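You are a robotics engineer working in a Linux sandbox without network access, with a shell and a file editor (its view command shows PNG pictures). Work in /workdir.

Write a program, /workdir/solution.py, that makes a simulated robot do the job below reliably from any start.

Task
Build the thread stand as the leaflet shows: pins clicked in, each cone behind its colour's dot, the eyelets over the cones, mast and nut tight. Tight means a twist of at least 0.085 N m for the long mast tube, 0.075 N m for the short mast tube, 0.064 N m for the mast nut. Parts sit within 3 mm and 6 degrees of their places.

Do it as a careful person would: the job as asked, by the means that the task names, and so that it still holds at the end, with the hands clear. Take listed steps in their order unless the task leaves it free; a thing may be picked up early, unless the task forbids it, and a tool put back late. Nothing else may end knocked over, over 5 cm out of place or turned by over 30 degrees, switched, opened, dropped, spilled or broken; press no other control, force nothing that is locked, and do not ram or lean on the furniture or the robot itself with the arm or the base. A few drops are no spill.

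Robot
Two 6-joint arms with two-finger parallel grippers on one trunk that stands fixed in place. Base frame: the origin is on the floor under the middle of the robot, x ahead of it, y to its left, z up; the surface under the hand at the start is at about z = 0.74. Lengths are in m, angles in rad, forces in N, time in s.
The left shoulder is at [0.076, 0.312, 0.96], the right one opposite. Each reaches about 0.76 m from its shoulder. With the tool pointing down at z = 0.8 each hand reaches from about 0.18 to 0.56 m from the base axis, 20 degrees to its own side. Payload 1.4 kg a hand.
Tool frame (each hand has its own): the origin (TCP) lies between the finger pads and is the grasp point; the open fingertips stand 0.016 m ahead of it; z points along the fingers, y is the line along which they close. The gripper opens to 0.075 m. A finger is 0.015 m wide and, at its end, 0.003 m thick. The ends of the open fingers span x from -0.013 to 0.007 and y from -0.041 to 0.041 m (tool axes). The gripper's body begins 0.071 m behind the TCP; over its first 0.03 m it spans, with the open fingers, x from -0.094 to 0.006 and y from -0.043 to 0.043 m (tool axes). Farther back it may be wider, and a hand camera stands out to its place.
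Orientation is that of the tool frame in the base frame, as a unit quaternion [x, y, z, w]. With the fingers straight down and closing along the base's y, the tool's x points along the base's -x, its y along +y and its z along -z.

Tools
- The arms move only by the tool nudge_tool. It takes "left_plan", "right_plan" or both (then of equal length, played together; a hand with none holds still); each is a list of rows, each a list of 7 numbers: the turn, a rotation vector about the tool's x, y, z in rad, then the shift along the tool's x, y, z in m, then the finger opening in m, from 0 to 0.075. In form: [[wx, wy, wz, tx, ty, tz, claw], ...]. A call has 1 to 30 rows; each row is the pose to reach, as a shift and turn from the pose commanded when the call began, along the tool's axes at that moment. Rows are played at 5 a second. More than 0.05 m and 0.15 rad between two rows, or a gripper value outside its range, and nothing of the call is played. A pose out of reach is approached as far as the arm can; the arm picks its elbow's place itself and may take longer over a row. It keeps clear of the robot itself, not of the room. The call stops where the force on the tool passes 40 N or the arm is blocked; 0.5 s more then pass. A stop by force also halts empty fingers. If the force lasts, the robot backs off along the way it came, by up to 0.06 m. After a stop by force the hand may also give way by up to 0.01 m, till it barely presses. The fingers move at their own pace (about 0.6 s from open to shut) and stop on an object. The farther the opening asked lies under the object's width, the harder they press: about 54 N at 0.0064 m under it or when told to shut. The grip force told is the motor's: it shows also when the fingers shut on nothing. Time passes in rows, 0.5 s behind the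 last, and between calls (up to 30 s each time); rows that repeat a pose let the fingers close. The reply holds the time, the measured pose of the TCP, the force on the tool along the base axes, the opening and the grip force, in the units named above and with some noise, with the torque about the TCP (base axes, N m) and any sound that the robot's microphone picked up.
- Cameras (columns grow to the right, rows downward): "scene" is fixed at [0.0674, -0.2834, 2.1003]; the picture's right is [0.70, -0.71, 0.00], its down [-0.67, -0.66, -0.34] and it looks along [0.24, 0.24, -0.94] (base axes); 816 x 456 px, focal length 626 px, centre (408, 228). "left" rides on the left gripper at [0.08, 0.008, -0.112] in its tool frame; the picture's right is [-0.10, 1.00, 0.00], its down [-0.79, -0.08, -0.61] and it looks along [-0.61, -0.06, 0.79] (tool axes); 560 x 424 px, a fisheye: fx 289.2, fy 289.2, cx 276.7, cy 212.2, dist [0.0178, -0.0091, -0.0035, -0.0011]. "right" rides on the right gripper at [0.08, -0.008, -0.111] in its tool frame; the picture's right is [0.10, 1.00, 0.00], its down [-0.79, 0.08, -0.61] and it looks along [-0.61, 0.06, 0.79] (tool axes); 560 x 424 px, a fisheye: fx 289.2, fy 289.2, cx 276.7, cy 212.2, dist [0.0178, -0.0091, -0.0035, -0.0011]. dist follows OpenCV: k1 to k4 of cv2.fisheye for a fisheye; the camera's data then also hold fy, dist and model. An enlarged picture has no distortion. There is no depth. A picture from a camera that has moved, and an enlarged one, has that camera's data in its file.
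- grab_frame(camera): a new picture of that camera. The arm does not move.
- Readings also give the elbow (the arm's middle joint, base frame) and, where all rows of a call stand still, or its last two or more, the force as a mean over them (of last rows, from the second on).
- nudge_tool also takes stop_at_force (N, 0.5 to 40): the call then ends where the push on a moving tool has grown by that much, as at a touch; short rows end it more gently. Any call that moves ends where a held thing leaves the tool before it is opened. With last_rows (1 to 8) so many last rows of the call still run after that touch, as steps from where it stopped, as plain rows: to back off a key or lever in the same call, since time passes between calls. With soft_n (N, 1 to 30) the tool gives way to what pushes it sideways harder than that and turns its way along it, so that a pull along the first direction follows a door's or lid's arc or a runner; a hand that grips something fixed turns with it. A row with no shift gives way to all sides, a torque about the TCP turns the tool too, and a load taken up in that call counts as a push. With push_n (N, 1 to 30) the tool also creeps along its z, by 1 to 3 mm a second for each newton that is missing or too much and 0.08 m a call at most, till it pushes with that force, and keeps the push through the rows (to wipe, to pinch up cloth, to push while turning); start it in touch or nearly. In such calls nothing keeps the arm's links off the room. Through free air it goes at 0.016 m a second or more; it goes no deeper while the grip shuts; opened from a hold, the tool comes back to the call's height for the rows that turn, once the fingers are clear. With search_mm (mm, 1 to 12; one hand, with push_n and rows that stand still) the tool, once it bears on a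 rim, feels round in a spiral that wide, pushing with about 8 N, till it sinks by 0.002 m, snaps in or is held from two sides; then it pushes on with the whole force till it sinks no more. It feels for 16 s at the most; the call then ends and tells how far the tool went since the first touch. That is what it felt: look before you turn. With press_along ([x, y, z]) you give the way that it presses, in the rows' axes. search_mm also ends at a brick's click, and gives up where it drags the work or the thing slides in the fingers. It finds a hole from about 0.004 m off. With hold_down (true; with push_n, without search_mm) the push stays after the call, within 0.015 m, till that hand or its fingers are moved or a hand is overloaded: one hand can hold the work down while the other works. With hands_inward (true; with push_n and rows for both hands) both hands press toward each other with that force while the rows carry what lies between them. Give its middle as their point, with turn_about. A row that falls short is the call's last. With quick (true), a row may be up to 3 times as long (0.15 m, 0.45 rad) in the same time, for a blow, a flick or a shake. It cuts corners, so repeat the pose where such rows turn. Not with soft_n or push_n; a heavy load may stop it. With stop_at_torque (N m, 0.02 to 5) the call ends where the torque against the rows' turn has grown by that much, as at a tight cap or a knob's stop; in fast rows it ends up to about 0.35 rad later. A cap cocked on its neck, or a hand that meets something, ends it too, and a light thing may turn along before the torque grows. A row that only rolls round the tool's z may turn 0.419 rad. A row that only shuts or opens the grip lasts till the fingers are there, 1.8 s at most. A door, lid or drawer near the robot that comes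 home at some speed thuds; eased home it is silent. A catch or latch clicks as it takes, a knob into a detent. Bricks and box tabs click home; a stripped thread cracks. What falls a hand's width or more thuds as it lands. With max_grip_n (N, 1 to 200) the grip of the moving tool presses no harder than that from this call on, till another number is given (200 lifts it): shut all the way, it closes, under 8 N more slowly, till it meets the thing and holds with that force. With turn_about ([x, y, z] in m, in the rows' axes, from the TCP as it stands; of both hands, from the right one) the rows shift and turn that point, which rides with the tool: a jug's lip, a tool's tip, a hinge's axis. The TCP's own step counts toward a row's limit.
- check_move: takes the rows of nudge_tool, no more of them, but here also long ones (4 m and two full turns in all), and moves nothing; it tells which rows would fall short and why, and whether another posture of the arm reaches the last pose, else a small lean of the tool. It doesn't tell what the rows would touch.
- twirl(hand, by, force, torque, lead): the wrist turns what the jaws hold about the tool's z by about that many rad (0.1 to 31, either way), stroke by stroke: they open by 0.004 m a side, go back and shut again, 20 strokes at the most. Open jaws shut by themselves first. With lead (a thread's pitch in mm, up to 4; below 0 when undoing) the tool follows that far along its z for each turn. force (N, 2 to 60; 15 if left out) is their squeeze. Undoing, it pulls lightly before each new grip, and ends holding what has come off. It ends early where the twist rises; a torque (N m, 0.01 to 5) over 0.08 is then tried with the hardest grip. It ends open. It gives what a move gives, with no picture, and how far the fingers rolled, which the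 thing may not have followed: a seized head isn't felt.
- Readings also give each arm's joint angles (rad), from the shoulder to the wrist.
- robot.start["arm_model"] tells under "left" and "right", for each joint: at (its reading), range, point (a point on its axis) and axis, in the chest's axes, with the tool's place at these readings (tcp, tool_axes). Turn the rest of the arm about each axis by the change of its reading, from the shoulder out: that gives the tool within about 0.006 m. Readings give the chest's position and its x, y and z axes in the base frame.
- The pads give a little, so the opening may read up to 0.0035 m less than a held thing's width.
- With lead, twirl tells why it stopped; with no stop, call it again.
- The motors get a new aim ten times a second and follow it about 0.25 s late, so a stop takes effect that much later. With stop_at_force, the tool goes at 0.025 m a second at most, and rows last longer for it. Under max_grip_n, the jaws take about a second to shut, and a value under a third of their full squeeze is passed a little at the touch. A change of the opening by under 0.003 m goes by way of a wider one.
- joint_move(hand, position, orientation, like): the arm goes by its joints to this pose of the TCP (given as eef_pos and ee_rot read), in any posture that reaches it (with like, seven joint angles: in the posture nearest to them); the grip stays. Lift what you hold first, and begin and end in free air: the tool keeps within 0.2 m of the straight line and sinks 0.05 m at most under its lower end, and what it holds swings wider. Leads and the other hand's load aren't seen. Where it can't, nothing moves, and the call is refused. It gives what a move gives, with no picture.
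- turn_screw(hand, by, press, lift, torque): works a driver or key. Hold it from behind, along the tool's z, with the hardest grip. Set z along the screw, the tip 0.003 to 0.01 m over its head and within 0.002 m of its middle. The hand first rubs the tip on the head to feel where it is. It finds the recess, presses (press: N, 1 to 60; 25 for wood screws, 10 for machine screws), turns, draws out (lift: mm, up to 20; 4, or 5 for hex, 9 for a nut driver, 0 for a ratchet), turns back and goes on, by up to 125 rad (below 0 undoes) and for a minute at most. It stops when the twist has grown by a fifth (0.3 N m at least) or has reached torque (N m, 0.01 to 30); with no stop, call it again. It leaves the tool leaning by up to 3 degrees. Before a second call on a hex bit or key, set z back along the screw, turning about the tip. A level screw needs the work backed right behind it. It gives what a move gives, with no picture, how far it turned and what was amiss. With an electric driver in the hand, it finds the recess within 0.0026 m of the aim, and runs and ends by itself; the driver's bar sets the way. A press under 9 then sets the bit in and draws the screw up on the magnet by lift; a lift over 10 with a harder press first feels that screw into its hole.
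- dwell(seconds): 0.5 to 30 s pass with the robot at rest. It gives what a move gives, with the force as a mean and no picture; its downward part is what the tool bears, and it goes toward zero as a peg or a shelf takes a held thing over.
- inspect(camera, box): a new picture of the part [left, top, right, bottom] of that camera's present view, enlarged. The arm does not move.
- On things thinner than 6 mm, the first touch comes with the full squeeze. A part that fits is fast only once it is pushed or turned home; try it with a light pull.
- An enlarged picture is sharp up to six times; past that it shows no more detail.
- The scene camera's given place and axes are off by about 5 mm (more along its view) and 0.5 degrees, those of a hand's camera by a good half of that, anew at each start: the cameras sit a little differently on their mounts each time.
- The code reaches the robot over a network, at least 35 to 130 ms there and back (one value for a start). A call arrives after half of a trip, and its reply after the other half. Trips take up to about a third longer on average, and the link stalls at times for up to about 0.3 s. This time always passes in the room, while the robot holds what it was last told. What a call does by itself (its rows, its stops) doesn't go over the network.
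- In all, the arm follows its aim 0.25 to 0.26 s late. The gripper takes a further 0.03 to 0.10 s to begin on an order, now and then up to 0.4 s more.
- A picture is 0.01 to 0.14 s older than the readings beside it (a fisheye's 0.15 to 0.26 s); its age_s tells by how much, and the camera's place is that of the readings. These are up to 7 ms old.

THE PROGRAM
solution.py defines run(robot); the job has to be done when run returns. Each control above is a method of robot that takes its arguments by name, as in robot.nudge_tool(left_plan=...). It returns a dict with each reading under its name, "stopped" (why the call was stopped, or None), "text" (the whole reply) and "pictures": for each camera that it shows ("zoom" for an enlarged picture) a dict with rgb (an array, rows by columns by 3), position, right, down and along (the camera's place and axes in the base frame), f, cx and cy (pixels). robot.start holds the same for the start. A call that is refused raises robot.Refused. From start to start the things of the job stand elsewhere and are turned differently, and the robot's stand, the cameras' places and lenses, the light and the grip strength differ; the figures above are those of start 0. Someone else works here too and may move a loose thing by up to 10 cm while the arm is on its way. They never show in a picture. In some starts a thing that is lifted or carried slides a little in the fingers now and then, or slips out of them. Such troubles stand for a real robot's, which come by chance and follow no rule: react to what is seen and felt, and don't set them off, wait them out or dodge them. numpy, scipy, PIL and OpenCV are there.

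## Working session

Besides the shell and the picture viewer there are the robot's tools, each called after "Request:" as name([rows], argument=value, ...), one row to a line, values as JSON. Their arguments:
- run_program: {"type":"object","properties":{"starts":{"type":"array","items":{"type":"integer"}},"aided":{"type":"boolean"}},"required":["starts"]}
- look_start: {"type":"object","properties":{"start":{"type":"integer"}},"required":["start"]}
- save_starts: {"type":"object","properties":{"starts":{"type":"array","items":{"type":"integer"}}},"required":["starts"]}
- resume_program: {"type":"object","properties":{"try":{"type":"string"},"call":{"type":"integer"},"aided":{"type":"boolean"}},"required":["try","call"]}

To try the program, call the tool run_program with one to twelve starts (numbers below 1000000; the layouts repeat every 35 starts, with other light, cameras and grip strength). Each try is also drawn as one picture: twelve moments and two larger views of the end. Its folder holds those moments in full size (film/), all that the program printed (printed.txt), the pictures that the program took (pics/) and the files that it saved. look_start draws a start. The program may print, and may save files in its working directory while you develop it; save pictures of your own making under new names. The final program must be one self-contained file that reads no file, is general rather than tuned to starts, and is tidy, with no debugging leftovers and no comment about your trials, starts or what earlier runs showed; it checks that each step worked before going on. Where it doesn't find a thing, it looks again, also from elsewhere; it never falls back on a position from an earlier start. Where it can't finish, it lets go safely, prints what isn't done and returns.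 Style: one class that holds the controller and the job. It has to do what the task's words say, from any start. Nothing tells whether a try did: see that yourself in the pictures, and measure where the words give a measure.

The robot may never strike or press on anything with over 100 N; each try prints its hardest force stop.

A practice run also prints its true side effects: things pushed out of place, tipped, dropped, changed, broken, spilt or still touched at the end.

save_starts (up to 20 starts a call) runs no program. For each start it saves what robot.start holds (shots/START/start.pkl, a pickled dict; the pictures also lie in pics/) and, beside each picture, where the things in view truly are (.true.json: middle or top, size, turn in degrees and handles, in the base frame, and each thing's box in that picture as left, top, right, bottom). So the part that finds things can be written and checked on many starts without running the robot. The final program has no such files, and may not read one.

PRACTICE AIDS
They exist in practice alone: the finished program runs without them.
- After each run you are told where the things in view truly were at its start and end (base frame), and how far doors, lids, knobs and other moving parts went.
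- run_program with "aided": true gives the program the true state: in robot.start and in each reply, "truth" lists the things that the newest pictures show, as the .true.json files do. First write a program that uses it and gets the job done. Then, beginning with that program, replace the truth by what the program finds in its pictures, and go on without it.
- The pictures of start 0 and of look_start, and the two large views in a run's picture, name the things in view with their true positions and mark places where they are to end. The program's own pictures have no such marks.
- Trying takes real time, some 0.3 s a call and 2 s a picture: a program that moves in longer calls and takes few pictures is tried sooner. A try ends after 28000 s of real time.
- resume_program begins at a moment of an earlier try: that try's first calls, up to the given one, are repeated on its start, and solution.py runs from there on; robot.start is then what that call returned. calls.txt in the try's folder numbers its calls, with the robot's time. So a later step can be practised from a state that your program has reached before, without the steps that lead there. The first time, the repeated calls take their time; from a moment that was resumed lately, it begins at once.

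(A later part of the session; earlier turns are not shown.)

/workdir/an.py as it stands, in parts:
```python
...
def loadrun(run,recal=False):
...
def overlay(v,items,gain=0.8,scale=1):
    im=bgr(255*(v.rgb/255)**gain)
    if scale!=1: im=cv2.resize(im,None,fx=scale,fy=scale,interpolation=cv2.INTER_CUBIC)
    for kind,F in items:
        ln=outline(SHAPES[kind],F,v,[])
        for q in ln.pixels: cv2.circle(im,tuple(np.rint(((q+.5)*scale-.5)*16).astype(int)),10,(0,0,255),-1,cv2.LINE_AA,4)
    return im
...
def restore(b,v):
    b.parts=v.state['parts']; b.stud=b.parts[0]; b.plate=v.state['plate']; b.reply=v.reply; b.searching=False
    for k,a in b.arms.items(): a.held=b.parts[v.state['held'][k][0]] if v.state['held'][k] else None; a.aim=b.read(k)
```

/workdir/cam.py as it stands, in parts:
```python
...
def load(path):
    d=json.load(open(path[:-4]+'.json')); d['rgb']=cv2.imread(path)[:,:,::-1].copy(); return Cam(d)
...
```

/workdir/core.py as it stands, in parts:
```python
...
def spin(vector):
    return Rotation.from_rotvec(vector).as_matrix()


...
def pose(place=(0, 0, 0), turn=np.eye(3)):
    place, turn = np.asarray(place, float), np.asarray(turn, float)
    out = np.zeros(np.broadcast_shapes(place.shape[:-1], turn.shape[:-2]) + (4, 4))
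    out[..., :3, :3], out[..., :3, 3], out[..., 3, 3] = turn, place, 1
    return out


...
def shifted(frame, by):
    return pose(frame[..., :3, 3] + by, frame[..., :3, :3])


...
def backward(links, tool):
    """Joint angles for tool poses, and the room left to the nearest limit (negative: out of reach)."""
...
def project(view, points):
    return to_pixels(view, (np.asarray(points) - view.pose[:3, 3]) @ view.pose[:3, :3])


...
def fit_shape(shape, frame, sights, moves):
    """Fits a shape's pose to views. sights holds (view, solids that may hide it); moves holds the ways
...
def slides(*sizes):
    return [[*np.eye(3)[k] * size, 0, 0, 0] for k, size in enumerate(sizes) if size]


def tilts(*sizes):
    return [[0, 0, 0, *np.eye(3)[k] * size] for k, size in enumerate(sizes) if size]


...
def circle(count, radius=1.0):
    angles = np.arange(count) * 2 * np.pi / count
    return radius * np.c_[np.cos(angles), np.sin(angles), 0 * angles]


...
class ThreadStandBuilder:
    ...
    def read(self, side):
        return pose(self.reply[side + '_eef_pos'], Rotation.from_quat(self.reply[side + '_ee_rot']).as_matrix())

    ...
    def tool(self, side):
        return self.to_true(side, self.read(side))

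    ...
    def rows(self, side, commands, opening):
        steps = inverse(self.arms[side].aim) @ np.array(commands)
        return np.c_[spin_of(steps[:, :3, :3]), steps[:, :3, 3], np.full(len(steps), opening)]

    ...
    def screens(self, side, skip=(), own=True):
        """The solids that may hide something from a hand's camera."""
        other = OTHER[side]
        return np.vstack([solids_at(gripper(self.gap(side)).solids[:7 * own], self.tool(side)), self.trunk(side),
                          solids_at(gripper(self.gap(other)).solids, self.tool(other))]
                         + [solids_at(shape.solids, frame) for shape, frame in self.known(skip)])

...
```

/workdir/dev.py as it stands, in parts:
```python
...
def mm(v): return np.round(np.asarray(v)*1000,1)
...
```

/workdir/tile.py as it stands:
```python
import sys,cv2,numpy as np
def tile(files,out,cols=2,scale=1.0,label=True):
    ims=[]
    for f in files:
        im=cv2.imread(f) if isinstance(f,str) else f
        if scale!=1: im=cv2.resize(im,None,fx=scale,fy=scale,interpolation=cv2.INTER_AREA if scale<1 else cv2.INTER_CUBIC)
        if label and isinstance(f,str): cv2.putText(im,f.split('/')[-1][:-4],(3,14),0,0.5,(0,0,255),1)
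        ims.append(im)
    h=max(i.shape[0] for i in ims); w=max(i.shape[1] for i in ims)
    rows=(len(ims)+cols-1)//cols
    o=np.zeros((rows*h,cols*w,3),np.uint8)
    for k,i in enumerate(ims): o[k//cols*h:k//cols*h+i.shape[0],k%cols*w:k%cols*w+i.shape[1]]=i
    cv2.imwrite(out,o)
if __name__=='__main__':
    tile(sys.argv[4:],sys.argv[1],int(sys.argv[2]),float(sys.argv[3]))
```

```bash
cd /workdir; python - <<'E'
import pickle,glob
import numpy as np
for f in sorted(glob.glob('runs/02[57]_*/log.pkl')):
    import sys; sys.path.insert(0,'/workdir'); import dev
    D=pickle.load(open(f,'rb')); last={}; out=[]
    for i,(n,a,r) in enumerate(D['log']):
        for t in r.get('truth') or []:
            if t['name'] in('thread guide arm','short mast tube','long mast tube','mast nut') and t['centre'][2]>0.82:
                k=t['name'][:5]; v=(t['yaw'],round(t['centre'][2]*1000))
                if last.get(k)!=v and t['tilt']<1: out.append('%d %s %s'%(i+1,k,v)); last[k]=v
    print(f,'; '.join(out[-14:]))
E
awk '/CHECKPOINT e0/{p=1} /CHECKPOINT e2/{p=0} p' runs/027_start251/out.txt | grep -v watch | cut -c1-170 | head -70
```

```text
runs/025_start210/log.pkl 796 mast  (143.0, 987); 797 mast  (144.0, 987); 799 mast  (32.0, 987); 802 mast  (-81.0, 987); 805 mast  (167.0, 986); 808 mast  (55.0, 986); 811 mast  (-58.0, 986); 814 mast  (-170.0, 985); 817 threa (-84.0, 971); 817 short (-47.0, 936); 817 mast  (106.0, 985); 820 threa (-92.0, 971); 820 short (-56.0, 936); 820 mast  (89.0, 985)
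runs/025_start212/log.pkl 257 short (-155.0, 937); 258 short (-156.0, 937); 260 short (78.0, 937); 263 short (-50.0, 936); 266 short (-66.0, 936); 269 long  (-75.0, 833); 269 short (-71.0, 936); 270 short (-72.0, 936); 338 short (-71.0, 936); 348 short (-72.0, 936); 361 short (-71.0, 936); 362 short (-72.0, 936); 384 short (-71.0, 936); 392 short (-72.0, 936)
runs/025_start213/log.pkl 841 mast  (28.0, 988); 842 mast  (-84.0, 988); 845 mast  (165.0, 987); 848 mast  (52.0, 987); 851 mast  (-60.0, 987); 854 mast  (-172.0, 986); 857 mast  (76.0, 986); 860 mast  (-36.0, 986); 863 mast  (-148.0, 985); 866 mast  (114.0, 985); 868 mast  (115.0, 985); 869 threa (-92.0, 971); 869 short (-61.0, 936); 869 mast  (96.0, 985)
runs/025_start215/log.pkl 847 mast  (-165.0, 988); 848 mast  (-166.0, 987); 850 mast  (67.0, 987); 853 mast  (-60.0, 987); 855 mast  (-61.0, 987); 856 mast  (172.0, 986); 859 mast  (44.0, 986); 862 mast  (-83.0, 986); 863 mast  (-84.0, 986); 865 mast  (148.0, 985); 868 mast  (102.0, 985); 871 threa (-93.0, 971); 871 short (-83.0, 936); 871 mast  (87.0, 985)
runs/025_start219/log.pkl 970 mast  (112.0, 988); 973 mast  (-1.0, 988); 976 mast  (-113.0, 988); 979 mast  (134.0, 987); 982 mast  (22.0, 987); 985 mast  (-91.0, 987); 988 mast  (157.0, 986); 991 mast  (45.0, 986); 994 mast  (-67.0, 986); 997 mast  (-180.0, 985); 1000 mast  (100.0, 985); 1003 threa (-87.0, 971); 1003 short (-113.0, 936); 1003 mast  (88.0, 985)
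runs/025_start220/log.pkl 215 long  (-84.0, 833); 249 short (-52.0, 940); 250 short (-95.0, 940); 264 short (137.0, 939); 267 short (10.0, 939); 270 short (-116.0, 938); 273 short (116.0, 938); 276 short (-11.0, 938); 279 short (-138.0, 937); 282 short (95.0, 937); 285 short (-32.0, 936); 288 short (-49.0, 936); 291 long  (-90.0, 833); 291 short (-54.0, 936)
runs/027_start247/log.pkl 972 mast  (56.0, 988); 973 threa (-89.0, 971); 975 threa (-90.0, 971); 975 mast  (-72.0, 987); 978 mast  (162.0, 987); 981 mast  (34.0, 987); 984 mast  (-94.0, 986); 987 mast  (140.0, 986); 990 mast  (13.0, 986); 993 mast  (-114.0, 985); 996 mast  (-168.0, 985); 999 threa (-93.0, 971); 999 short (-76.0, 936); 999 mast  (-171.0, 985)
runs/027_start251/log.pkl 359 short (-21.0, 939); 362 short (-141.0, 939); 364 short (-142.0, 939); 365 short (99.0, 938); 368 short (-20.0, 938); 371 long  (-73.0, 833); 371 short (-140.0, 938); 372 short (-140.0, 937); 374 short (101.0, 937); 377 short (-18.0, 937); 378 short (-18.0, 936); 380 short (-94.0, 936); 383 long  (-79.0, 833); 383 short (-102.0, 936)
runs/027_start252/log.pkl 405 short (-114.0, 940); 422 short (119.0, 939); 425 short (-8.0, 939); 428 short (-136.0, 939); 429 short (-136.0, 938); 431 short (97.0, 938); 434 short (-30.0, 938); 437 short (-158.0, 937); 440 short (75.0, 937); 443 short (-52.0, 936); 446 long  (-89.0, 833); 446 short (-71.0, 936); 449 long  (-90.0, 833); 449 short (-69.0, 936)
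runs/027_start255/log.pkl 1011 mast  (-12.0, 988); 1014 mast  (-139.0, 987); 1017 mast  (94.0, 987); 1020 mast  (-33.0, 987); 1023 mast  (-160.0, 986); 1026 mast  (73.0, 986); 1029 mast  (-54.0, 986); 1030 mast  (-55.0, 986); 1032 mast  (180.0, 985); 1035 mast  (126.0, 985); 1038 threa (-94.0, 971); 1038 short (-54.0, 936); 1038 mast  (113.0, 985); 1039 short (-55.0, 936)
runs/027_start259/log.pkl 936 mast  (-128.0, 987); 939 mast  (127.0, 987); 942 mast  (22.0, 987); 945 mast  (-82.0, 987); 948 mast  (173.0, 986); 951 mast  (68.0, 986); 954 mast  (-36.0, 986); 957 mast  (-141.0, 986); 958 mast  (-141.0, 985); 960 mast  (115.0, 985); 963 mast  (97.0, 985); 966 threa (-90.0, 971); 966 mast  (94.0, 985); 967 short (-67.0, 936)
runs/027_start267/log.pkl 1118 mast  (-167.0, 988); 1121 mast  (65.0, 988); 1124 mast  (-61.0, 988); 1127 mast  (171.0, 987); 1130 mast  (44.0, 987); 1133 mast  (-82.0, 987); 1136 mast  (150.0, 986); 1139 mast  (23.0, 986); 1142 mast  (-103.0, 986); 1145 mast  (129.0, 985); 1148 mast  (78.0, 985); 1151 threa (-91.0, 971); 1151 short (-58.0, 936); 1151 mast  (71.0, 985)
CHECKPOINT e0 call 163 t 328.0 cpu 105
long tube t 331.2 call 166 right lean 45 1.2 [] 
  pick right at [  45.7 -179.1  -18.4] axis [ 0.02 -0.    1.  ] fit [0.1 1.3 0.5] 0.57 108
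  shut 15.6 57.2 [ 0.2 -0.2 -1.2] trim [ 1.3 -1.  -1.7] TRUE [-1.7 -0.8  0.5] tilt 0 yaw -90
  hover 0.6 0.0 heading 90
   feed 34.0 [-0.1 -1.1 30.4] [0.7 0.2] [3.2, 1.4, -1.2] [-0.4 -0.6  0.1]
   feed 32.0 [-1.3 -0.8 29. ] [0.7 0.2] [2.9, 1.5, -0.2] [ 0.4 -0.1  1.6]
   feed 30.0 [-1.3 -0.8 29. ] [0.7 0.2] [1.7, 0.5, -0.7] [1.2 0.3 2.1]
   guide right stud [-1.2  2.4 -0.4] 0.61 27
   guide left stud [-1.1  0.2 -0.2] 0.63 26
   held 2 ([-0.2, 2.4, -0.8], [1.0, -0.2], 0.68, 228) ([-0.2, 2.4, -0.8], [1.0, -0.2], 0.68, 228) TRUE [-2.5 -1.5 -0.7] tilt 0 yaw -80
   feed 27.0 [-0.3 -0.7 25.4] [0.5 0.3] [4.1, 1.2, -1.2] [1.3 0.7 2.9]
   feed 24.0 [ 0.3 -0.1 25.3] [0.4 0.2] [0.2, 0.2, -0.2] [1.2 0.8 2.2]
   feed 21.0 [ 0.3  0.4 22.9] [0.4 0.3] [1.5, 1.0, 0.7] [1.  0.6 1.3]
   feed 19.0 [-0.2 -0.8 19.5] [0.5 0.3] [-0.1, 0.2, -1.1] [1.1 1.  1.3]
   feed 17.0 [ 0.2 -0.7 18.7] [0.4 0.3] [0.4, 0.5, -0.4] [1.  1.5 1.3]
   feed 15.0 [ 0.9 -0.3 17.3] [0.2 0.2] [0.0, -0.9, 0.2] [0.5 1.6 1.3]
   feed 13.0 [-0.3 -0.2 14.6] [0.4 0.2] [0.4, 0.4, 0.5] [0.7 1.7 1.3]
   feed 11.0 [ 0.2  0.8 13.1] [0.2 0.1] [0.3, 0.2, 0.6] [0.7 1.7 1.3]
   feed 9.0 [-0.9  0.5 10.7] [0.3 0.2] [0.7, 0.3, 0.3] [0.7 1.7 1.3]
   feed 2.0 [-1.   0.   4.3] [0.7 0.2] [1.6, -0.4, 0.4] [0.9 1.7 1.3]
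  seen right [-0.6 -0.  -0.4] [0.4 0.6 0. ] 0.65 147 TRUE [-2.   0.   0.5] tilt 0 yaw -125
  tighten left 18 [ 3.4  0.9 -0.5] 0.65 TRUE [-2.   0.   4.5] tilt 0 yaw -125
   stroke 17 0.35 0 16.0 -0.01 [2.1, -2.0, -7.5] [ -8.8   5.9 -13.6] [ 0.7  0.6 -1.8]
   stroke 17 0.71 0 15.8 0.07 [-4.3, 1.3, -8.7] [ -7.1   8.7 -12.8] [ 0.8  0.6 -1.2]
   stroke 17 1.06 0 16.0 0.02 [5.6, -0.8, -5.4] [ -6.    8.3 -11.3] [ 0.2  0.3 -0.8]
   stroke 17 1.42 0 16.0 0.06 [2.4, 0.6, -6.7] [ -6.8   8.9 -12.4] [ 0.5  0.2 -0.4]
   stroke 17 1.77 0 16.2 0.01 [-7.2, 1.2, -9.5] [ -5.9  10.  -13.9] [ 0.4  0.4 -0.5]
   stroke 17 2.12 0 16.1 0.04 [7.1, -1.5, -3.9] [ -4.9   9.8 -11. ] [ 0.1  0.7 -0.9]
   stroke 17 2.48 0 15.9 0.05 [-1.6, 1.6, -7.2] [ -5.2  10.  -12.8] [ 0.6  0.9 -0.2]
   stroke 17 2.83 0 16.2 -0.03 [8.0, 0.2, 1.9] [-1.2  7.2 -6.3] [0.6 0.4 0.3]
   stroke 10 3.04 1 16.1 -0.12 [0.6, 0.6, 2.5] [ 2.1  3.7 -1.6] [ 0.2  0.1 -0.1]
   stroke 1 3.06 2 15.9 -0.17 [-2.7, 3.3, -0.3] [2.2 0.6 0.9] [-0.1  0.6 -0.3]
  plate left 8 [10.1  2.3 -0. ] 1.12
CHECKPOINT e1 call 244 t 496.7 cpu 110
short tube t 500.4 call 247 right lean 45 1.2 [] 
  pick right at [  46.2 -248.5  -19. ] axis [ 0.01 -0.    1.  ] fit [1.1 0.1 0.7] 0.62 118
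  shut 12.4 56.3 [ 0.   0.3 -0.4] trim [-4.3 -3.7 -3.1] TRUE [-2.9 -1.5  0.3] tilt 0 yaw -90
  hover 0.62 0.0 heading 71
   feed 32.0 [-1.2 -1.1 30.7] [-0.3 -0.1] [-2.6, -1.5, -1.8] [-2.  -1.7 -1.3]
   feed 30.0 [ 1.   0.6 30. ] [-0.5 -0.1] [-3.4, -1.7, -1.8] [-2.6 -2.  -1.3]
   feed 28.0 [-1.3  0.5 26.8] [-0.1  0. ] [0.8, 0.1, 0.4] [-1.8 -2.3 -0.7]
   guide right long tube [-2.5  0.6 -0.1] 0.57 54
   guide left long tube [-2.2  2.1 -0.2] 0.66 63
   held 2 ([0.4, -0.7, 0.5], [-0.0, 0.2], 0.69, 144) ([0.4, -0.7, 0.5], [-0.0, 0.2], 0.69, 144) TRUE [-2.1 -1.  -0.3] tilt 1 yaw -99
   feed 25.0 [-0.7 -0.7 22.2] [0.3 0.4] [3.0, 1.5, 0.4] [-1.4 -1.9  0.7]
   feed 22.0 [-0.9  0.3 20.1] [0.2 0.4] [1.5, 0.8, -0.3] [-0.8 -2.   1.7]
   feed 19.0 [-0.4  0.8 20.6] [0.1 0.4] [-1.6, -1.1, -0.2] [-0.6 -2.5  0.9]
   feed 17.0 [ 0.1  0.7 17.8] [0.2 0.4] [1.4, 0.1, -0.1] [-0.6 -2.9  0.9]
   feed 15.0 [-0.9  0.1 14.8] [0.3 0.4] [3.5, 0.9, 0.4] [-0.1 -3.   0.9]
   feed 13.0 [-0.3 -0.7 13.2] [0.2 0.4] [3.0, 2.2, 0.2] [ 0.  -2.7  0.9]
   feed 11.0 [ 0.6 -0.5 13.1] [0.2 0.4] [-2.3, -2.2, -0.5] [-0.3 -2.5  0.9]
   feed 9.0 [ 0.8  0.3 10.6] [0.1 0.3] [2.2, 0.1, 4.0] [-0.3 -2.5  0.9]
   feed 7.0 [ 1.5 -0.5 10. ] [0.  0.2] [1.4, -0.4, 4.7] [-0.3 -2.5  0.9]
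   PECK
   feed 20.0 [ 2.6  0.2 21.7] [-0.3  0.1] [-1.3, -0.1, -0.6] [-0.1 -3.   0.9]
   feed 17.0 [ 1.5  0.4 20.5] [-0.2  0.2] [-3.2, -0.8, -1.6] [-1.  -3.2  0.9]
   feed 15.0 [ 0.5 -0.4 17.2] [0.  0.3] [0.6, 0.9, 0.7] [-1.3 -3.   0.9]
   feed 13.0 [-0.7 -0.9 12.9] [0.2 0.4] [2.7, 1.6, 0.3] [-0.9 -2.6  0.9]
   feed 11.0 [ 0.2 -0.1 12.4] [0.  0.2] [-0.2, 1.0, 0.7] [-1.  -2.5  0.9]
   feed 9.0 [ 0.4  0.3 11.1] [-0.1  0.2] [0.3, 0.6, 2.1] [-1.  -2.5  0.9]
   feed 7.0 [ 0.2  0.4 10.6] [0.1 0.2] [1.7, -0.5, 4.5] [-1.  -2.5  0.9]
   PECK
   feed 20.0 [ 1.8  0.2 21.6] [-0.2 -0. ] [-1.7, -1.1, -2.4] [-1.3 -3.   0.9]
   feed 17.0 [ 0.4 -1.7 18.1] [0.2 0.3] [1.3, 0.7, 0.8] [-1.5 -2.   0.9]
   feed 15.0 [-0.3 -0.5 16.5] [0.2 0.2] [1.6, 0.1, 0.4] [-1.4 -1.7  0.9]
   feed 13.0 [-0.6 -0.3 14. ] [0.2 0.2] [2.0, 0.1, 0.4] [-1.1 -1.6  0.9]
   feed 11.0 [-0.2 -0.3 12.6] [0.1 0.1] [1.4, 0.5, 0.1] [-1.  -1.4  0.9]
   feed 9.0 [ 0.7  0.6 12.1] [-0.1  0. ] [-0.8, 0.1, -0.2] [-1.  -1.4  0.9]
   feed 7.0 [ 1.1  1.2 11.3] [-0.1 -0. ] [-0.4, -0.5, 4.2] [-1.  -1.4  0.9]
```

```bash
cd /workdir; for f in runs/027_*/out.txt; do echo $f; awk '/tighten/{if(s)print s; s=$2" "$3":"; n=0} /stroke/{n++; if(n<=3||n==6){match($0,/\] \[[^]]*\] \[/); s=s" "substr($0,RSTART+2,RLENGTH-4)}} END{print s}' $f; done; python - <<'E'
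from an import *
b,V,L=loadrun('027_start251')
for i in range(196,222):
    n,arg,r=L[i]
    if 'left_eef_pos' not in r or 'left_plan' not in arg: continue
    b.reply=r; s='left'; T=b.tool(s); print(i+1,len(arg['left_plan']),mm(T[:3,3]),T[:3,2].round(2),np.round(r['left_joint angles'],2),r[s+'_force'],r[s+'_wrist_torque'],r[s+'_finger_gap'],r['t'])
print(b.arms['left'].links.limits.T)
E
```

```text
runs/027_start247/out.txt
right 18: [-1.3  0.5  1.6] [-1.2  1.  -0.6] [-0.6  1.3  0.1] [-0.7  1.2 -0.4]
right 18: [-1.8  0.1  0.9] [-1.1  0.9 -2.4] [-0.8  0.   0.1] [-0.5 -0.3  0. ]
right 18: [-1.1  0.3 -0.5] [-0.3 -0.3  1.2] [-0.7  0.1 -0.7] [-0.8 -0.2 -1.5]
runs/027_start251/out.txt
left 18: [ -8.8   5.9 -13.6] [ -7.1   8.7 -12.8] [ -6.    8.3 -11.3] [ -4.9   9.8 -11. ]
left 17: [-2.5  1.3 -3.6] [-2.9  0.7 -3.1] [-3.3  1.4 -3.9] [-3.   1.7 -6. ]
runs/027_start252/out.txt
right 18: [0.9 0.9 3.1] [2.  0.9 0.9] [2.2 1.  0.1] [ 1.9  0.9 -0.6]
right 18: [-0.2  0.3  0.5] [1.6 0.1 0.9] [ 0.6  0.4 -1.2] [1.3 0.1 0.2]
runs/027_start255/out.txt
left 18: [1.  1.2 0.1] [ 1.4  2.5 -0.8] [ 1.6  2.4 -1.2] [ 1.2  1.8 -0.2]
left 18: [ 0.5  0.5 -0.1] [ 0.6  0.6 -1.9] [ 0.6  0.4 -0.8] [ 0.7  0.7 -0.7]
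left 18: [ 0.   1.  -0.2] [0.1 0.1 0.3] [-0.4  0.4  0.5] [ 0.2 -0.1  0.4]
runs/027_start259/out.txt
right 18: [ 0.1  0.2 -1.7] [ 0.7 -0.2 -0.9] [-0.4  0.6 -3.2] [-0.1  0.8 -2.1]
right 17: [ 0.3 -0.2 -0.8] [-0.2  0.4 -3.4] [-0.2  0.7 -2.7] [-0.1  0.5 -2.9]
right 15: [ 0.7 -0.1 -2.2] [ 0.6 -0.3 -1.2] [ 0.6  0.  -2. ] [ 0.7 -0.1 -2.6]
runs/027_start267/out.txt
left 18: [-0.5  0.4  0.5] [-0.3  0.4  0.6] [-0.7  0.9  0.3] [-0.3  0.1 -0.1]
left 18: [-1.   0.1 -1.3] [-0.5  1.  -1.3] [-0.4  0.7 -1.7] [-0.3  1.3 -1.9]
left 18: [-0.2  0.8  0.2] [ 0.2 -0.3  0. ] [-0.  -0.2  1.3] [-0.1  0.3 -0.1]
200 17 [ 48.9  26.4 125.4] [-0.18 -0.68 -0.71] [ 0.34  1.06  0.    0.64  1.42  0.78 -1.47] [-2.3, 0.5, -0.3] [0.02, -0.01, 0.01] 0.0398 379.9
201 2 [ 49.7  26.3 125.6] [-0.18 -0.68 -0.71] [ 0.34  1.08  0.    0.61  1.44  0.78 -1.47] [1.7, -1.1, 1.2] [0.04, 0.05, 0.0] 0.0398 380.9
203 21 [ 22.5 -11.4 126.1] [ 0.65  0.26 -0.71] [0.74 0.74 0.   1.26 0.8  2.24 0.97] [-1.6, 2.6, -0.1] [0.0, 0.03, -0.02] 0.0398 385.9
204 2 [ 23.4 -11.7 126.5] [ 0.65  0.27 -0.71] [0.74 0.74 0.   1.25 0.8  2.25 0.98] [-1.7, 2.9, -0.5] [0.0, -0.03, -0.02] 0.0398 387.2
206 2 [ 31.1  -6.5 120.7] [ 0.65  0.27 -0.71] [0.73 0.75 0.   1.25 0.78 2.25 0.96] [-1.9, 1.5, 0.1] [-0.01, -0.02, 0.02] 0.0398 388.3
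207 2 [ 37.9  -3.7 115.4] [ 0.65  0.28 -0.7 ] [0.72 0.77 0.   1.24 0.76 2.25 0.95] [-1.0, 1.1, 0.6] [0.0, 0.03, 0.03] 0.0398 389.3
208 2 [ 43.6  -2.5 107.1] [ 0.65  0.28 -0.7 ] [0.71 0.8  0.   1.23 0.74 2.25 0.94] [-2.4, 2.6, -0.5] [0.03, -0.05, 0.03] 0.0398 390.3
209 2 [ 49.8  -0.1 101.6] [ 0.66  0.27 -0.7 ] [0.69 0.81 0.   1.24 0.71 2.24 0.92] [1.1, -1.7, 0.3] [0.04, -0.01, 0.06] 0.0398 391.4
210 2 [ 49.7   0.7 100.8] [ 0.65  0.27 -0.71] [0.69 0.81 0.   1.24 0.71 2.24 0.92] [-0.1, -0.2, 0.9] [0.03, 0.01, 0.01] 0.0398 392.4
211 2 [ 49.6   1.9 100.4] [ 0.65  0.27 -0.71] [0.69 0.81 0.   1.24 0.71 2.24 0.92] [0.6, -2.3, 3.1] [0.04, 0.07, -0.02] 0.016 394.3
212 17 [40.5  6.5 86.4] [-0.22 -0.66 -0.72] [ 0.39  1.13  0.    0.65  1.35  0.79 -1.41] [2.1, -2.0, -7.5] [-0.05, 0.17, -0.01] 0.016 398.3
213 20 [49.1  0.8 99.5] [ 0.65  0.27 -0.71] [0.69 0.8  0.   1.25 0.7  2.23 0.91] [-2.3, 3.5, 0.2] [0.02, -0.04, -0.03] 0.0399 403.2
214 2 [ 48.9   1.8 100. ] [ 0.65  0.27 -0.71] [0.69 0.81 0.   1.24 0.71 2.23 0.92] [-2.0, 2.4, -0.4] [-0.02, -0.1, -0.03] 0.0159 405.1
215 17 [42.2  9.3 87.2] [-0.21 -0.65 -0.73] [ 0.38  1.12  0.    0.68  1.34  0.81 -1.4 ] [-4.3, 1.3, -8.7] [0.01, 0.06, 0.07] 0.0158 409.1
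216 20 [ 50.7   1.3 100. ] [ 0.65  0.27 -0.71] [0.69 0.8  0.   1.25 0.7  2.23 0.91] [-4.0, 2.3, -0.2] [0.0, -0.01, -0.02] 0.0402 414.0
217 2 [ 50.2   1.4 100. ] [ 0.65  0.27 -0.71] [0.69 0.8  0.   1.25 0.7  2.23 0.91] [0.2, -0.4, 0.8] [-0.03, 0.0, -0.05] 0.016 416.0
218 17 [43.3  8.9 88.7] [-0.2  -0.65 -0.73] [ 0.39  1.11  0.    0.68  1.33  0.81 -1.4 ] [5.6, -0.8, -5.4] [0.04, 0.33, 0.02] 0.016 420.0
219 20 [ 48.7   0.9 100.1] [ 0.65  0.27 -0.71] [0.69 0.8  0.   1.25 0.7  2.23 0.91] [-3.6, 3.2, -0.1] [-0.06, 0.03, -0.04] 0.04 424.8
220 2 [ 49.5   1.7 101.1] [ 0.65  0.27 -0.71] [0.69 0.8  0.   1.24 0.71 2.23 0.92] [0.7, 0.6, 1.3] [-0.01, 0.03, -0.02] 0.0161 426.7
221 17 [42.5  9.5 87.6] [-0.21 -0.65 -0.73] [ 0.39  1.12  0.    0.67  1.34  0.81 -1.4 ] [2.4, 0.6, -6.7] [0.09, 0.13, 0.06] 0.016 430.7
222 20 [ 49.5   0.4 101.1] [ 0.65  0.27 -0.71] [0.69 0.8  0.   1.25 0.7  2.22 0.91] [-2.2, 2.7, -0.3] [-0.04, 0.04, -0.04] 0.0398 435.5
[[-3.019 -1.536  0.035 -1.536 -1.536 -2.059]
 [ 2.583  2.059  3.054  1.536  1.536  2.059]]
```

```bash
cd /workdir; python - <<'E'
from an import *
b,V,L=loadrun('027_start251')
for i in range(199,242):
    n,arg,r=L[i]
    print(i+1,n,len(arg.get('left_plan',[])),[(t['name'][:12],t['centre'],t['tilt'],t['yaw']) for t in r.get('truth') or [] if t['name'] in('long mast tube','thread stand base')],r.get('left_finger_force'))
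print(L[211][2]['text'])
for s in SIDES: print(s,(b.arms[s].fit/FIT_SPREAD).round(1),len(b.arms[s].sightings))
E
```

```text
200 nudge_tool 17 [('long mast tu', [0.498, 0.02, 0.837], 0, -125.0)] 0.1
201 nudge_tool 2 [('long mast tu', [0.498, 0.02, 0.837], 0, -125.0)] 0.1
202 inspect 0 [('long mast tu', [0.498, 0.02, 0.837], 0, -125.0)] None
203 nudge_tool 21 [('long mast tu', [0.498, 0.02, 0.837], 0, -125.0)] 0.0
204 nudge_tool 2 [('long mast tu', [0.498, 0.02, 0.837], 0, -125.0)] 0.0
205 inspect 0 [('long mast tu', [0.498, 0.02, 0.837], 0, -125.0)] None
206 nudge_tool 2 [('long mast tu', [0.498, 0.02, 0.837], 0, -125.0)] 0.1
207 nudge_tool 2 [('long mast tu', [0.498, 0.02, 0.837], 0, -125.0)] 0.0
208 nudge_tool 2 [('long mast tu', [0.498, 0.02, 0.837], 0, -125.0)] 0.0
209 nudge_tool 2 [('long mast tu', [0.498, 0.02, 0.837], 0, -125.0)] 0.0
210 nudge_tool 2 [('long mast tu', [0.498, 0.02, 0.837], 0, -125.0)] 0.1
211 nudge_tool 2 [('long mast tu', [0.498, 0.02, 0.837], 0, -125.0)] 27.5
212 nudge_tool 17 [('long mast tu', [0.503, 0.024, 0.837], 0, 108.0)] 27.9
213 nudge_tool 20 [('long mast tu', [0.504, 0.024, 0.836], 0, 110.0)] 0.0
214 nudge_tool 2 [('long mast tu', [0.504, 0.024, 0.836], 0, 110.0)] 27.6
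215 nudge_tool 17 [('long mast tu', [0.504, 0.023, 0.837], 1, -19.0)] 27.4
216 nudge_tool 20 [('long mast tu', [0.505, 0.024, 0.836], 0, -16.0)] 0.0
217 nudge_tool 2 [('long mast tu', [0.505, 0.023, 0.836], 0, -16.0)] 27.5
218 nudge_tool 17 [('long mast tu', [0.504, 0.023, 0.836], 0, -142.0)] 27.4
219 nudge_tool 20 [('long mast tu', [0.505, 0.023, 0.835], 0, -137.0)] 0.0
220 nudge_tool 2 [('long mast tu', [0.505, 0.023, 0.835], 0, -137.0)] 33.9
221 nudge_tool 17 [('long mast tu', [0.504, 0.023, 0.835], 0, 95.0)] 33.6
222 nudge_tool 20 [('long mast tu', [0.505, 0.023, 0.835], 0, 97.0)] 0.1
223 nudge_tool 2 [('long mast tu', [0.505, 0.023, 0.835], 0, 97.0)] 28.1
224 nudge_tool 17 [('long mast tu', [0.505, 0.023, 0.836], 1, -29.0)] 27.7
225 nudge_tool 20 [('long mast tu', [0.506, 0.023, 0.834], 0, -12.0)] 0.1
226 nudge_tool 2 [('long mast tu', [0.506, 0.023, 0.834], 0, -12.0)] 27.6
227 nudge_tool 17 [('long mast tu', [0.505, 0.023, 0.835], 1, -139.0)] 27.7
228 nudge_tool 20 [('long mast tu', [0.506, 0.023, 0.834], 0, -131.0)] 0.1
229 nudge_tool 2 [('long mast tu', [0.506, 0.023, 0.834], 0, -131.0)] 33.3
230 nudge_tool 17 [('long mast tu', [0.506, 0.023, 0.835], 1, 103.0)] 33.2
231 nudge_tool 20 [('long mast tu', [0.507, 0.023, 0.833], 0, 121.0)] 0.1
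232 nudge_tool 2 [('long mast tu', [0.507, 0.023, 0.833], 0, 121.0)] 27.4
233 nudge_tool 17 [('long mast tu', [0.506, 0.023, 0.834], 1, -6.0)] 34.0
234 nudge_tool 20 [('long mast tu', [0.507, 0.023, 0.833], 0, 2.0)] 0.0
235 nudge_tool 2 [('long mast tu', [0.507, 0.023, 0.833], 0, 1.0)] 27.3
236 nudge_tool 17 [('long mast tu', [0.507, 0.022, 0.833], 0, -72.0)] 33.8
237 nudge_tool 13 [('long mast tu', [0.507, 0.023, 0.833], 0, -72.0)] 0.1
238 nudge_tool 2 [('long mast tu', [0.507, 0.023, 0.833], 0, -72.0)] 57.0
239 nudge_tool 17 [('long mast tu', [0.507, 0.023, 0.833], 0, -74.0)] 56.7
240 nudge_tool 4 [('long mast tu', [0.507, 0.023, 0.833], 0, -74.0)] 0.0
241 nudge_tool 1 [('long mast tu', [0.507, 0.023, 0.833], 0, -74.0)] 0.2
242 nudge_tool 8 [('long mast tu', [0.507, 0.023, 0.833], 0, -74.0)] 0.0
t: 398.3
left_eef_pos: [0.4951, 0.0309, 0.8553]
left_ee_rot: [0.723, 0.578, -0.33, 0.186]
left_force: [2.1, -2.0, -7.5]
left_wrist_torque: [-0.05, 0.17, -0.01]
left_finger_gap: 0.016
left_finger_force: 27.9
left_joint angles: [0.386, 1.133, 0.0, 0.653, 1.354, 0.792, -1.407]
left_elbow: [0.2987, 0.2028, 1.0683]
right_eef_pos: [0.2739, -0.3653, 1.041]
right_ee_rot: [0.099, 0.99, -0.009, 0.103]
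right_force: [0.8, 0.4, 0.1]
right_wrist_torque: [0.03, -0.01, 0.01]
right_finger_gap: 0.0397
right_finger_force: 0.0
right_joint angles: [-0.293, -0.178, 0.0, 1.726, 1.386, 1.55, -0.094]
right_elbow: [0.034, -0.2889, 1.2199]
left joints allow a turn about the tool's z of: [0.524, -0.349]
chest position: [0.0001, -0.0001, 0.96]
chest axes: [[1.0, 0.0, -0.0001], [0.0, 1.0, 0.0], [0.0001, 0.0, 1.0]]
left [-0.2  0.7 -0.3 -1.3 -0.3 -0.2 -0.3  0.6  0.1 -0.5 -0.2 -0.   0.4  0.6 -0.  -0.9 -0.5 -0.3] 11
right [-0.1 -0.2 -0.2  0.   0.  -0.1 -0.1  0.1 -0.  -1.4 -0.3 -1.3  0.4 -0.2  0.   0.2  1.   1.7] 11
```

```bash
cd /workdir; python - <<'E'
from an import *
b,V,L=loadrun('027_start251')
ims=[]
for v in V:
    if v.n in (202,205):
        restore(b,v)
        F=pose([0.043,0,0.0045])
        print(v.n,mm(v.pose[:3,3]),v.pose[:3,2],v.f)
        for dz in (-0.014,-0.007,0,0.007,0.014):
            f=fit_shape(SHAPES['long tube'],shifted(F,dz*UP),[(v,b.screens(v.side,b.parts))],slides(0.005,0.005,0.0005)+tilts(0.01,0.01)); print(dz,mm(f.frame[:3,3]),f.frame[:2,2]/DEG,round(f.share,2),round(f.seen))
        im=overlay(v,[('long tube',F)])
        for p in project(v,MARKS): cv2.circle(im,tuple(np.int32(p)),3,(255,0,0),-1)
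        ims.append(cv2.resize(im,None,fx=700/im.shape[0],fy=700/im.shape[0]))
cv2.imwrite('/tmp/a.png',np.hstack(ims))
E
```

```text
202 [ 94.6 158.3 149.4] [-0.315 -0.939 -0.139] 591.5
-0.014 [48.2  0.4 -8.8] [ 0.39  -0.405] 0.56 147
-0.007 [46.5 -5.7 -2.5] [0.626 0.302] 0.63 145
0 [48. -1.  5.] [ 0.425 -0.29 ] 0.71 145
0.007 [50.   6.1 11.4] [ 0.51  -0.092] 0.67 145
0.014 [47.4 -3.2 18.9] [ 0.438 -0.365] 0.58 140
205 [-109.1  -55.6  149.9] [ 0.939  0.315 -0.134] 575.5
-0.014 [44.9 -0.4 -9.2] [ 0.557 -0.083] 0.52 148
-0.007 [46.2  0.1 -1.8] [ 0.327 -0.17 ] 0.63 147
0 [44.4 -0.6  4.5] [ 0.233 -0.213] 0.71 146
0.007 [36.7 -3.3 11.8] [ 0.65  -0.083] 0.66 145
0.014 [41.5 -1.7 18.4] [ 0.711 -0.005] 0.56 142
```

View /tmp/a.png

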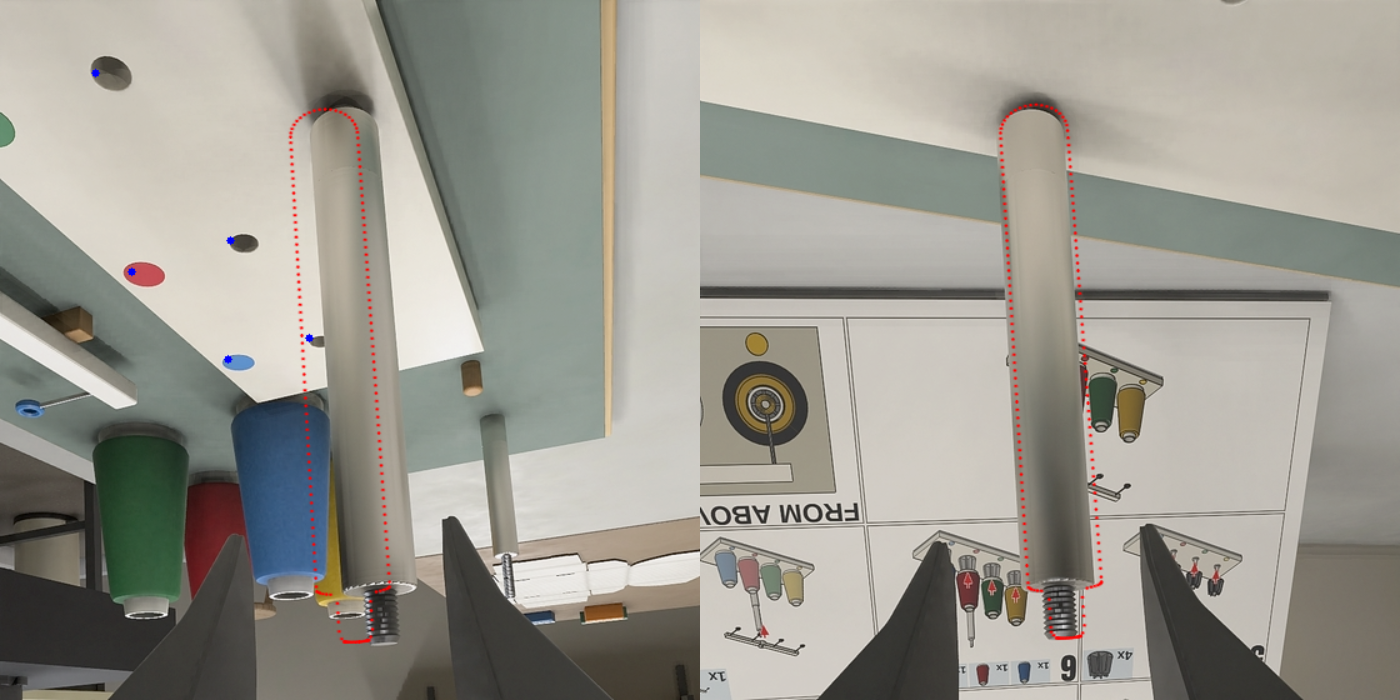

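```bash
cd /workdir; python - <<'E'
from an import *
def scan(run,side,lo,hi):
    b,V,L=loadrun(run); arm=b.arms[side]
    aim=ThreadStandBuilder(Record(start=pickle.load(open(f'runs/{run}/log.pkl','rb'))['start'])).arms[side].aim
    for i,(n,arg,r) in enumerate(L[:hi]):
        if side+'_plan' not in arg: continue
        b.reply=r; rows=np.array(arg[side+'_plan']); path=aim@pose(rows[:,3:6],spin(rows[:,:3])); aim=path[-1]
        if r['stopped']: aim=b.read(side)
        if i>=lo:
            qa,ro=backward(arm.links,aim); qr=backward(arm.links,b.read(side))[0]
            print(i+1,len(rows),'dq',((qr-qa)/DEG).round(1),'dp',mm(b.read(side)[:3,3]-aim[:3,3]),'q',qa.round(2),r[side+'_force'],'minroom',backward(arm.links,path)[1].min().round(2))
            if i+1==212: print(backward(arm.links,path)[0]); print(mm(path[:,:3,3]))
scan('027_start251','left',199,222)
E
```

```text
200 17 dq [-0.  -1.5  2.8 -1.  -0.4 -0.1] dp [-3.   2.2 -0.2] q [-0.34  1.1   0.58  1.45  0.79  1.47] [-2.3, 0.5, -0.3] minroom 0.08
201 2 dq [ 0.  -1.   1.8 -0.5 -0.4 -0. ] dp [-2.2  2.1 -0.1] q [-0.34  1.1   0.58  1.45  0.79  1.47] [1.7, -1.1, 1.2] minroom 0.08
203 21 dq [-0.  -0.2  0.   0.   0.6  0.4] dp [-1.1 -1.2  0.5] q [-0.74  0.74  1.26  0.8  -0.68 -0.98] [-1.6, 2.6, -0.1] minroom 0.19
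204 2 dq [-0.1  0.  -0.3  0.1  0.3  0.3] dp [-0.2 -1.5  0.8] q [-0.74  0.74  1.26  0.8  -0.68 -0.98] [-1.7, 2.9, -0.5] minroom 0.73
206 2 dq [-0.2 -0.1  0.   0.5 -0.1 -0.4] dp [-1.8  0.1  0.7] q [-0.72  0.76  1.24  0.78 -0.68 -0.96] [-1.9, 1.5, 0.1] minroom 0.75
207 2 dq [-0.2 -0.2 -0.   0.6 -0.5 -0.4] dp [-1.3  0.6  2.2] q [-0.71  0.78  1.24  0.75 -0.67 -0.94] [-1.0, 1.1, 0.6] minroom 0.75
208 2 dq [-0.3  0.1 -0.4  0.8 -0.6 -0.5] dp [-1.2 -0.3  1.4] q [-0.7   0.79  1.24  0.73 -0.67 -0.93] [-2.4, 2.6, -0.5] minroom 0.75
209 2 dq [-0.2 -0.2 -0.   0.3 -0.3 -0.3] dp [-0.8 -0.8  2.1] q [-0.69  0.81  1.24  0.71 -0.66 -0.92] [1.1, -1.7, 0.3] minroom 0.75
210 2 dq [-0.2 -0.  -0.4  0.6 -0.3 -0.3] dp [-0.6 -0.6  1.7] q [-0.69  0.81  1.24  0.7  -0.66 -0.92] [-0.1, -0.2, 0.9] minroom 0.75
211 2 dq [-0.1 -0.1 -0.   0.2 -0.3  0. ] dp [-0.4  0.6  1.1] q [-0.69  0.81  1.25  0.7  -0.66 -0.92] [0.6, -2.3, 3.1] minroom 0.76
212 17 dq [-0.1  1.4 -0.4  2.5 -0.8 -0.2] dp [ -9.5   5.3 -11.1] q [-0.38  1.11  0.66  1.31  0.79  1.41] [2.1, -2.0, -7.5] minroom 0.17
[[-0.677  0.746  1.369  0.547 -0.593 -0.758]
 [-0.661  0.698  1.466  0.419 -0.514 -0.612]
 [-0.643  0.661  1.541  0.318 -0.424 -0.478]
 [-0.622  0.633  1.598  0.241 -0.326 -0.352]
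 [-0.599  0.614  1.638  0.187 -0.222 -0.234]
 [-0.575  0.603  1.663  0.153 -0.114 -0.12 ]
 [-0.549  0.598  1.672  0.14  -0.004 -0.009]
 [-0.524  0.601  1.667  0.147  0.106  0.101]
 [-0.499  0.611  1.647  0.174  0.215  0.214]
 [-0.476  0.628  1.611  0.222  0.32   0.331]
 [-0.455  0.654  1.559  0.292  0.42   0.454]
 [-0.435  0.688  1.489  0.386  0.512  0.585]
 [-0.419  0.733  1.399  0.505  0.595  0.727]
 [-0.406  0.79   1.284  0.652  0.667  0.882]
 [-0.395  0.864  1.138  0.83   0.724  1.048]
 [-0.388  0.962  0.946  1.042  0.766  1.225]
 [-0.384  1.108  0.662  1.309  0.79   1.409]]
[[505.7  28.8 860.9]
 [505.8  28.6 860. ]
 [505.8  28.3 859.3]
 [505.8  28.1 858.7]
 [505.8  27.8 858.3]
 [505.7  27.6 858.1]
 [505.6  27.3 858. ]
 [505.5  27.1 858.1]
 [505.3  26.9 858.4]
 [505.2  26.7 858.9]
 [505.   26.5 859.6]
 [504.8  26.3 860.4]
 [504.7  26.2 861.3]
 [504.6  26.  862.5]
 [504.5  25.9 863.7]
 [504.5  25.8 865. ]
 [504.6  25.6 866.4]]
213 20 dq [-0.1 -0.2  0.4 -0.3  0.1  0.4] dp [-0.9 -0.5  0.2] q [-0.69  0.81  1.25  0.7  -0.66 -0.92] [-2.3, 3.5, 0.2] minroom 0.17
214 2 dq [-0.1 -0.1  0.   0.3 -0.1  0.1] dp [-1.2  0.6  0.2] q [-0.69  0.81  1.24  0.7  -0.66 -0.92] [-2.0, 2.4, -0.4] minroom 0.75
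215 17 dq [ 0.   0.2  1.6  1.  -1.7 -0.4] dp [ -8.    8.1 -11.1] q [-0.38  1.11  0.66  1.31  0.79  1.41] [-4.3, 1.3, -8.7] minroom 0.17
216 20 dq [ 0.1 -0.1  0.1 -0.3  0.2  0.6] dp [0.6 0.1 0.2] q [-0.69  0.81  1.24  0.7  -0.66 -0.92] [-4.0, 2.3, -0.2] minroom 0.17
217 2 dq [ 0.1 -0.   0.1 -0.3  0.2  0.4] dp [ 0.6  0.4 -0.2] q [-0.69  0.81  1.24  0.71 -0.66 -0.92] [0.2, -0.4, 0.8] minroom 0.75
218 17 dq [ 0.   0.4  0.8  1.2 -1.8 -0.6] dp [ -6.3   8.  -10.1] q [-0.39  1.1   0.66  1.31  0.79  1.41] [5.6, -0.8, -5.4] minroom 0.17
219 20 dq [-0.  -0.2  0.4 -0.2  0.3  0.5] dp [-0.9 -0.1 -0.1] q [-0.69  0.81  1.24  0.71 -0.66 -0.92] [-3.6, 3.2, -0.1] minroom 0.17
220 2 dq [ 0.1 -0.1  0.   0.2  0.2  0.2] dp [-0.4  0.8  0.5] q [-0.69  0.81  1.24  0.71 -0.66 -0.92] [0.7, 0.6, 1.3] minroom 0.75
221 17 dq [ 0.   0.7  0.5  1.8 -1.9 -0.2] dp [ -7.3   8.7 -11.4] q [-0.39  1.11  0.66  1.31  0.79  1.41] [2.4, 0.6, -6.7] minroom 0.17
222 20 dq [ 0.  -0.2  0.1 -0.1  0.3  0.4] dp [-0.3 -0.5  0.5] q [-0.69  0.81  1.24  0.71 -0.66 -0.92] [-2.2, 2.7, -0.3] minroom 0.17
```

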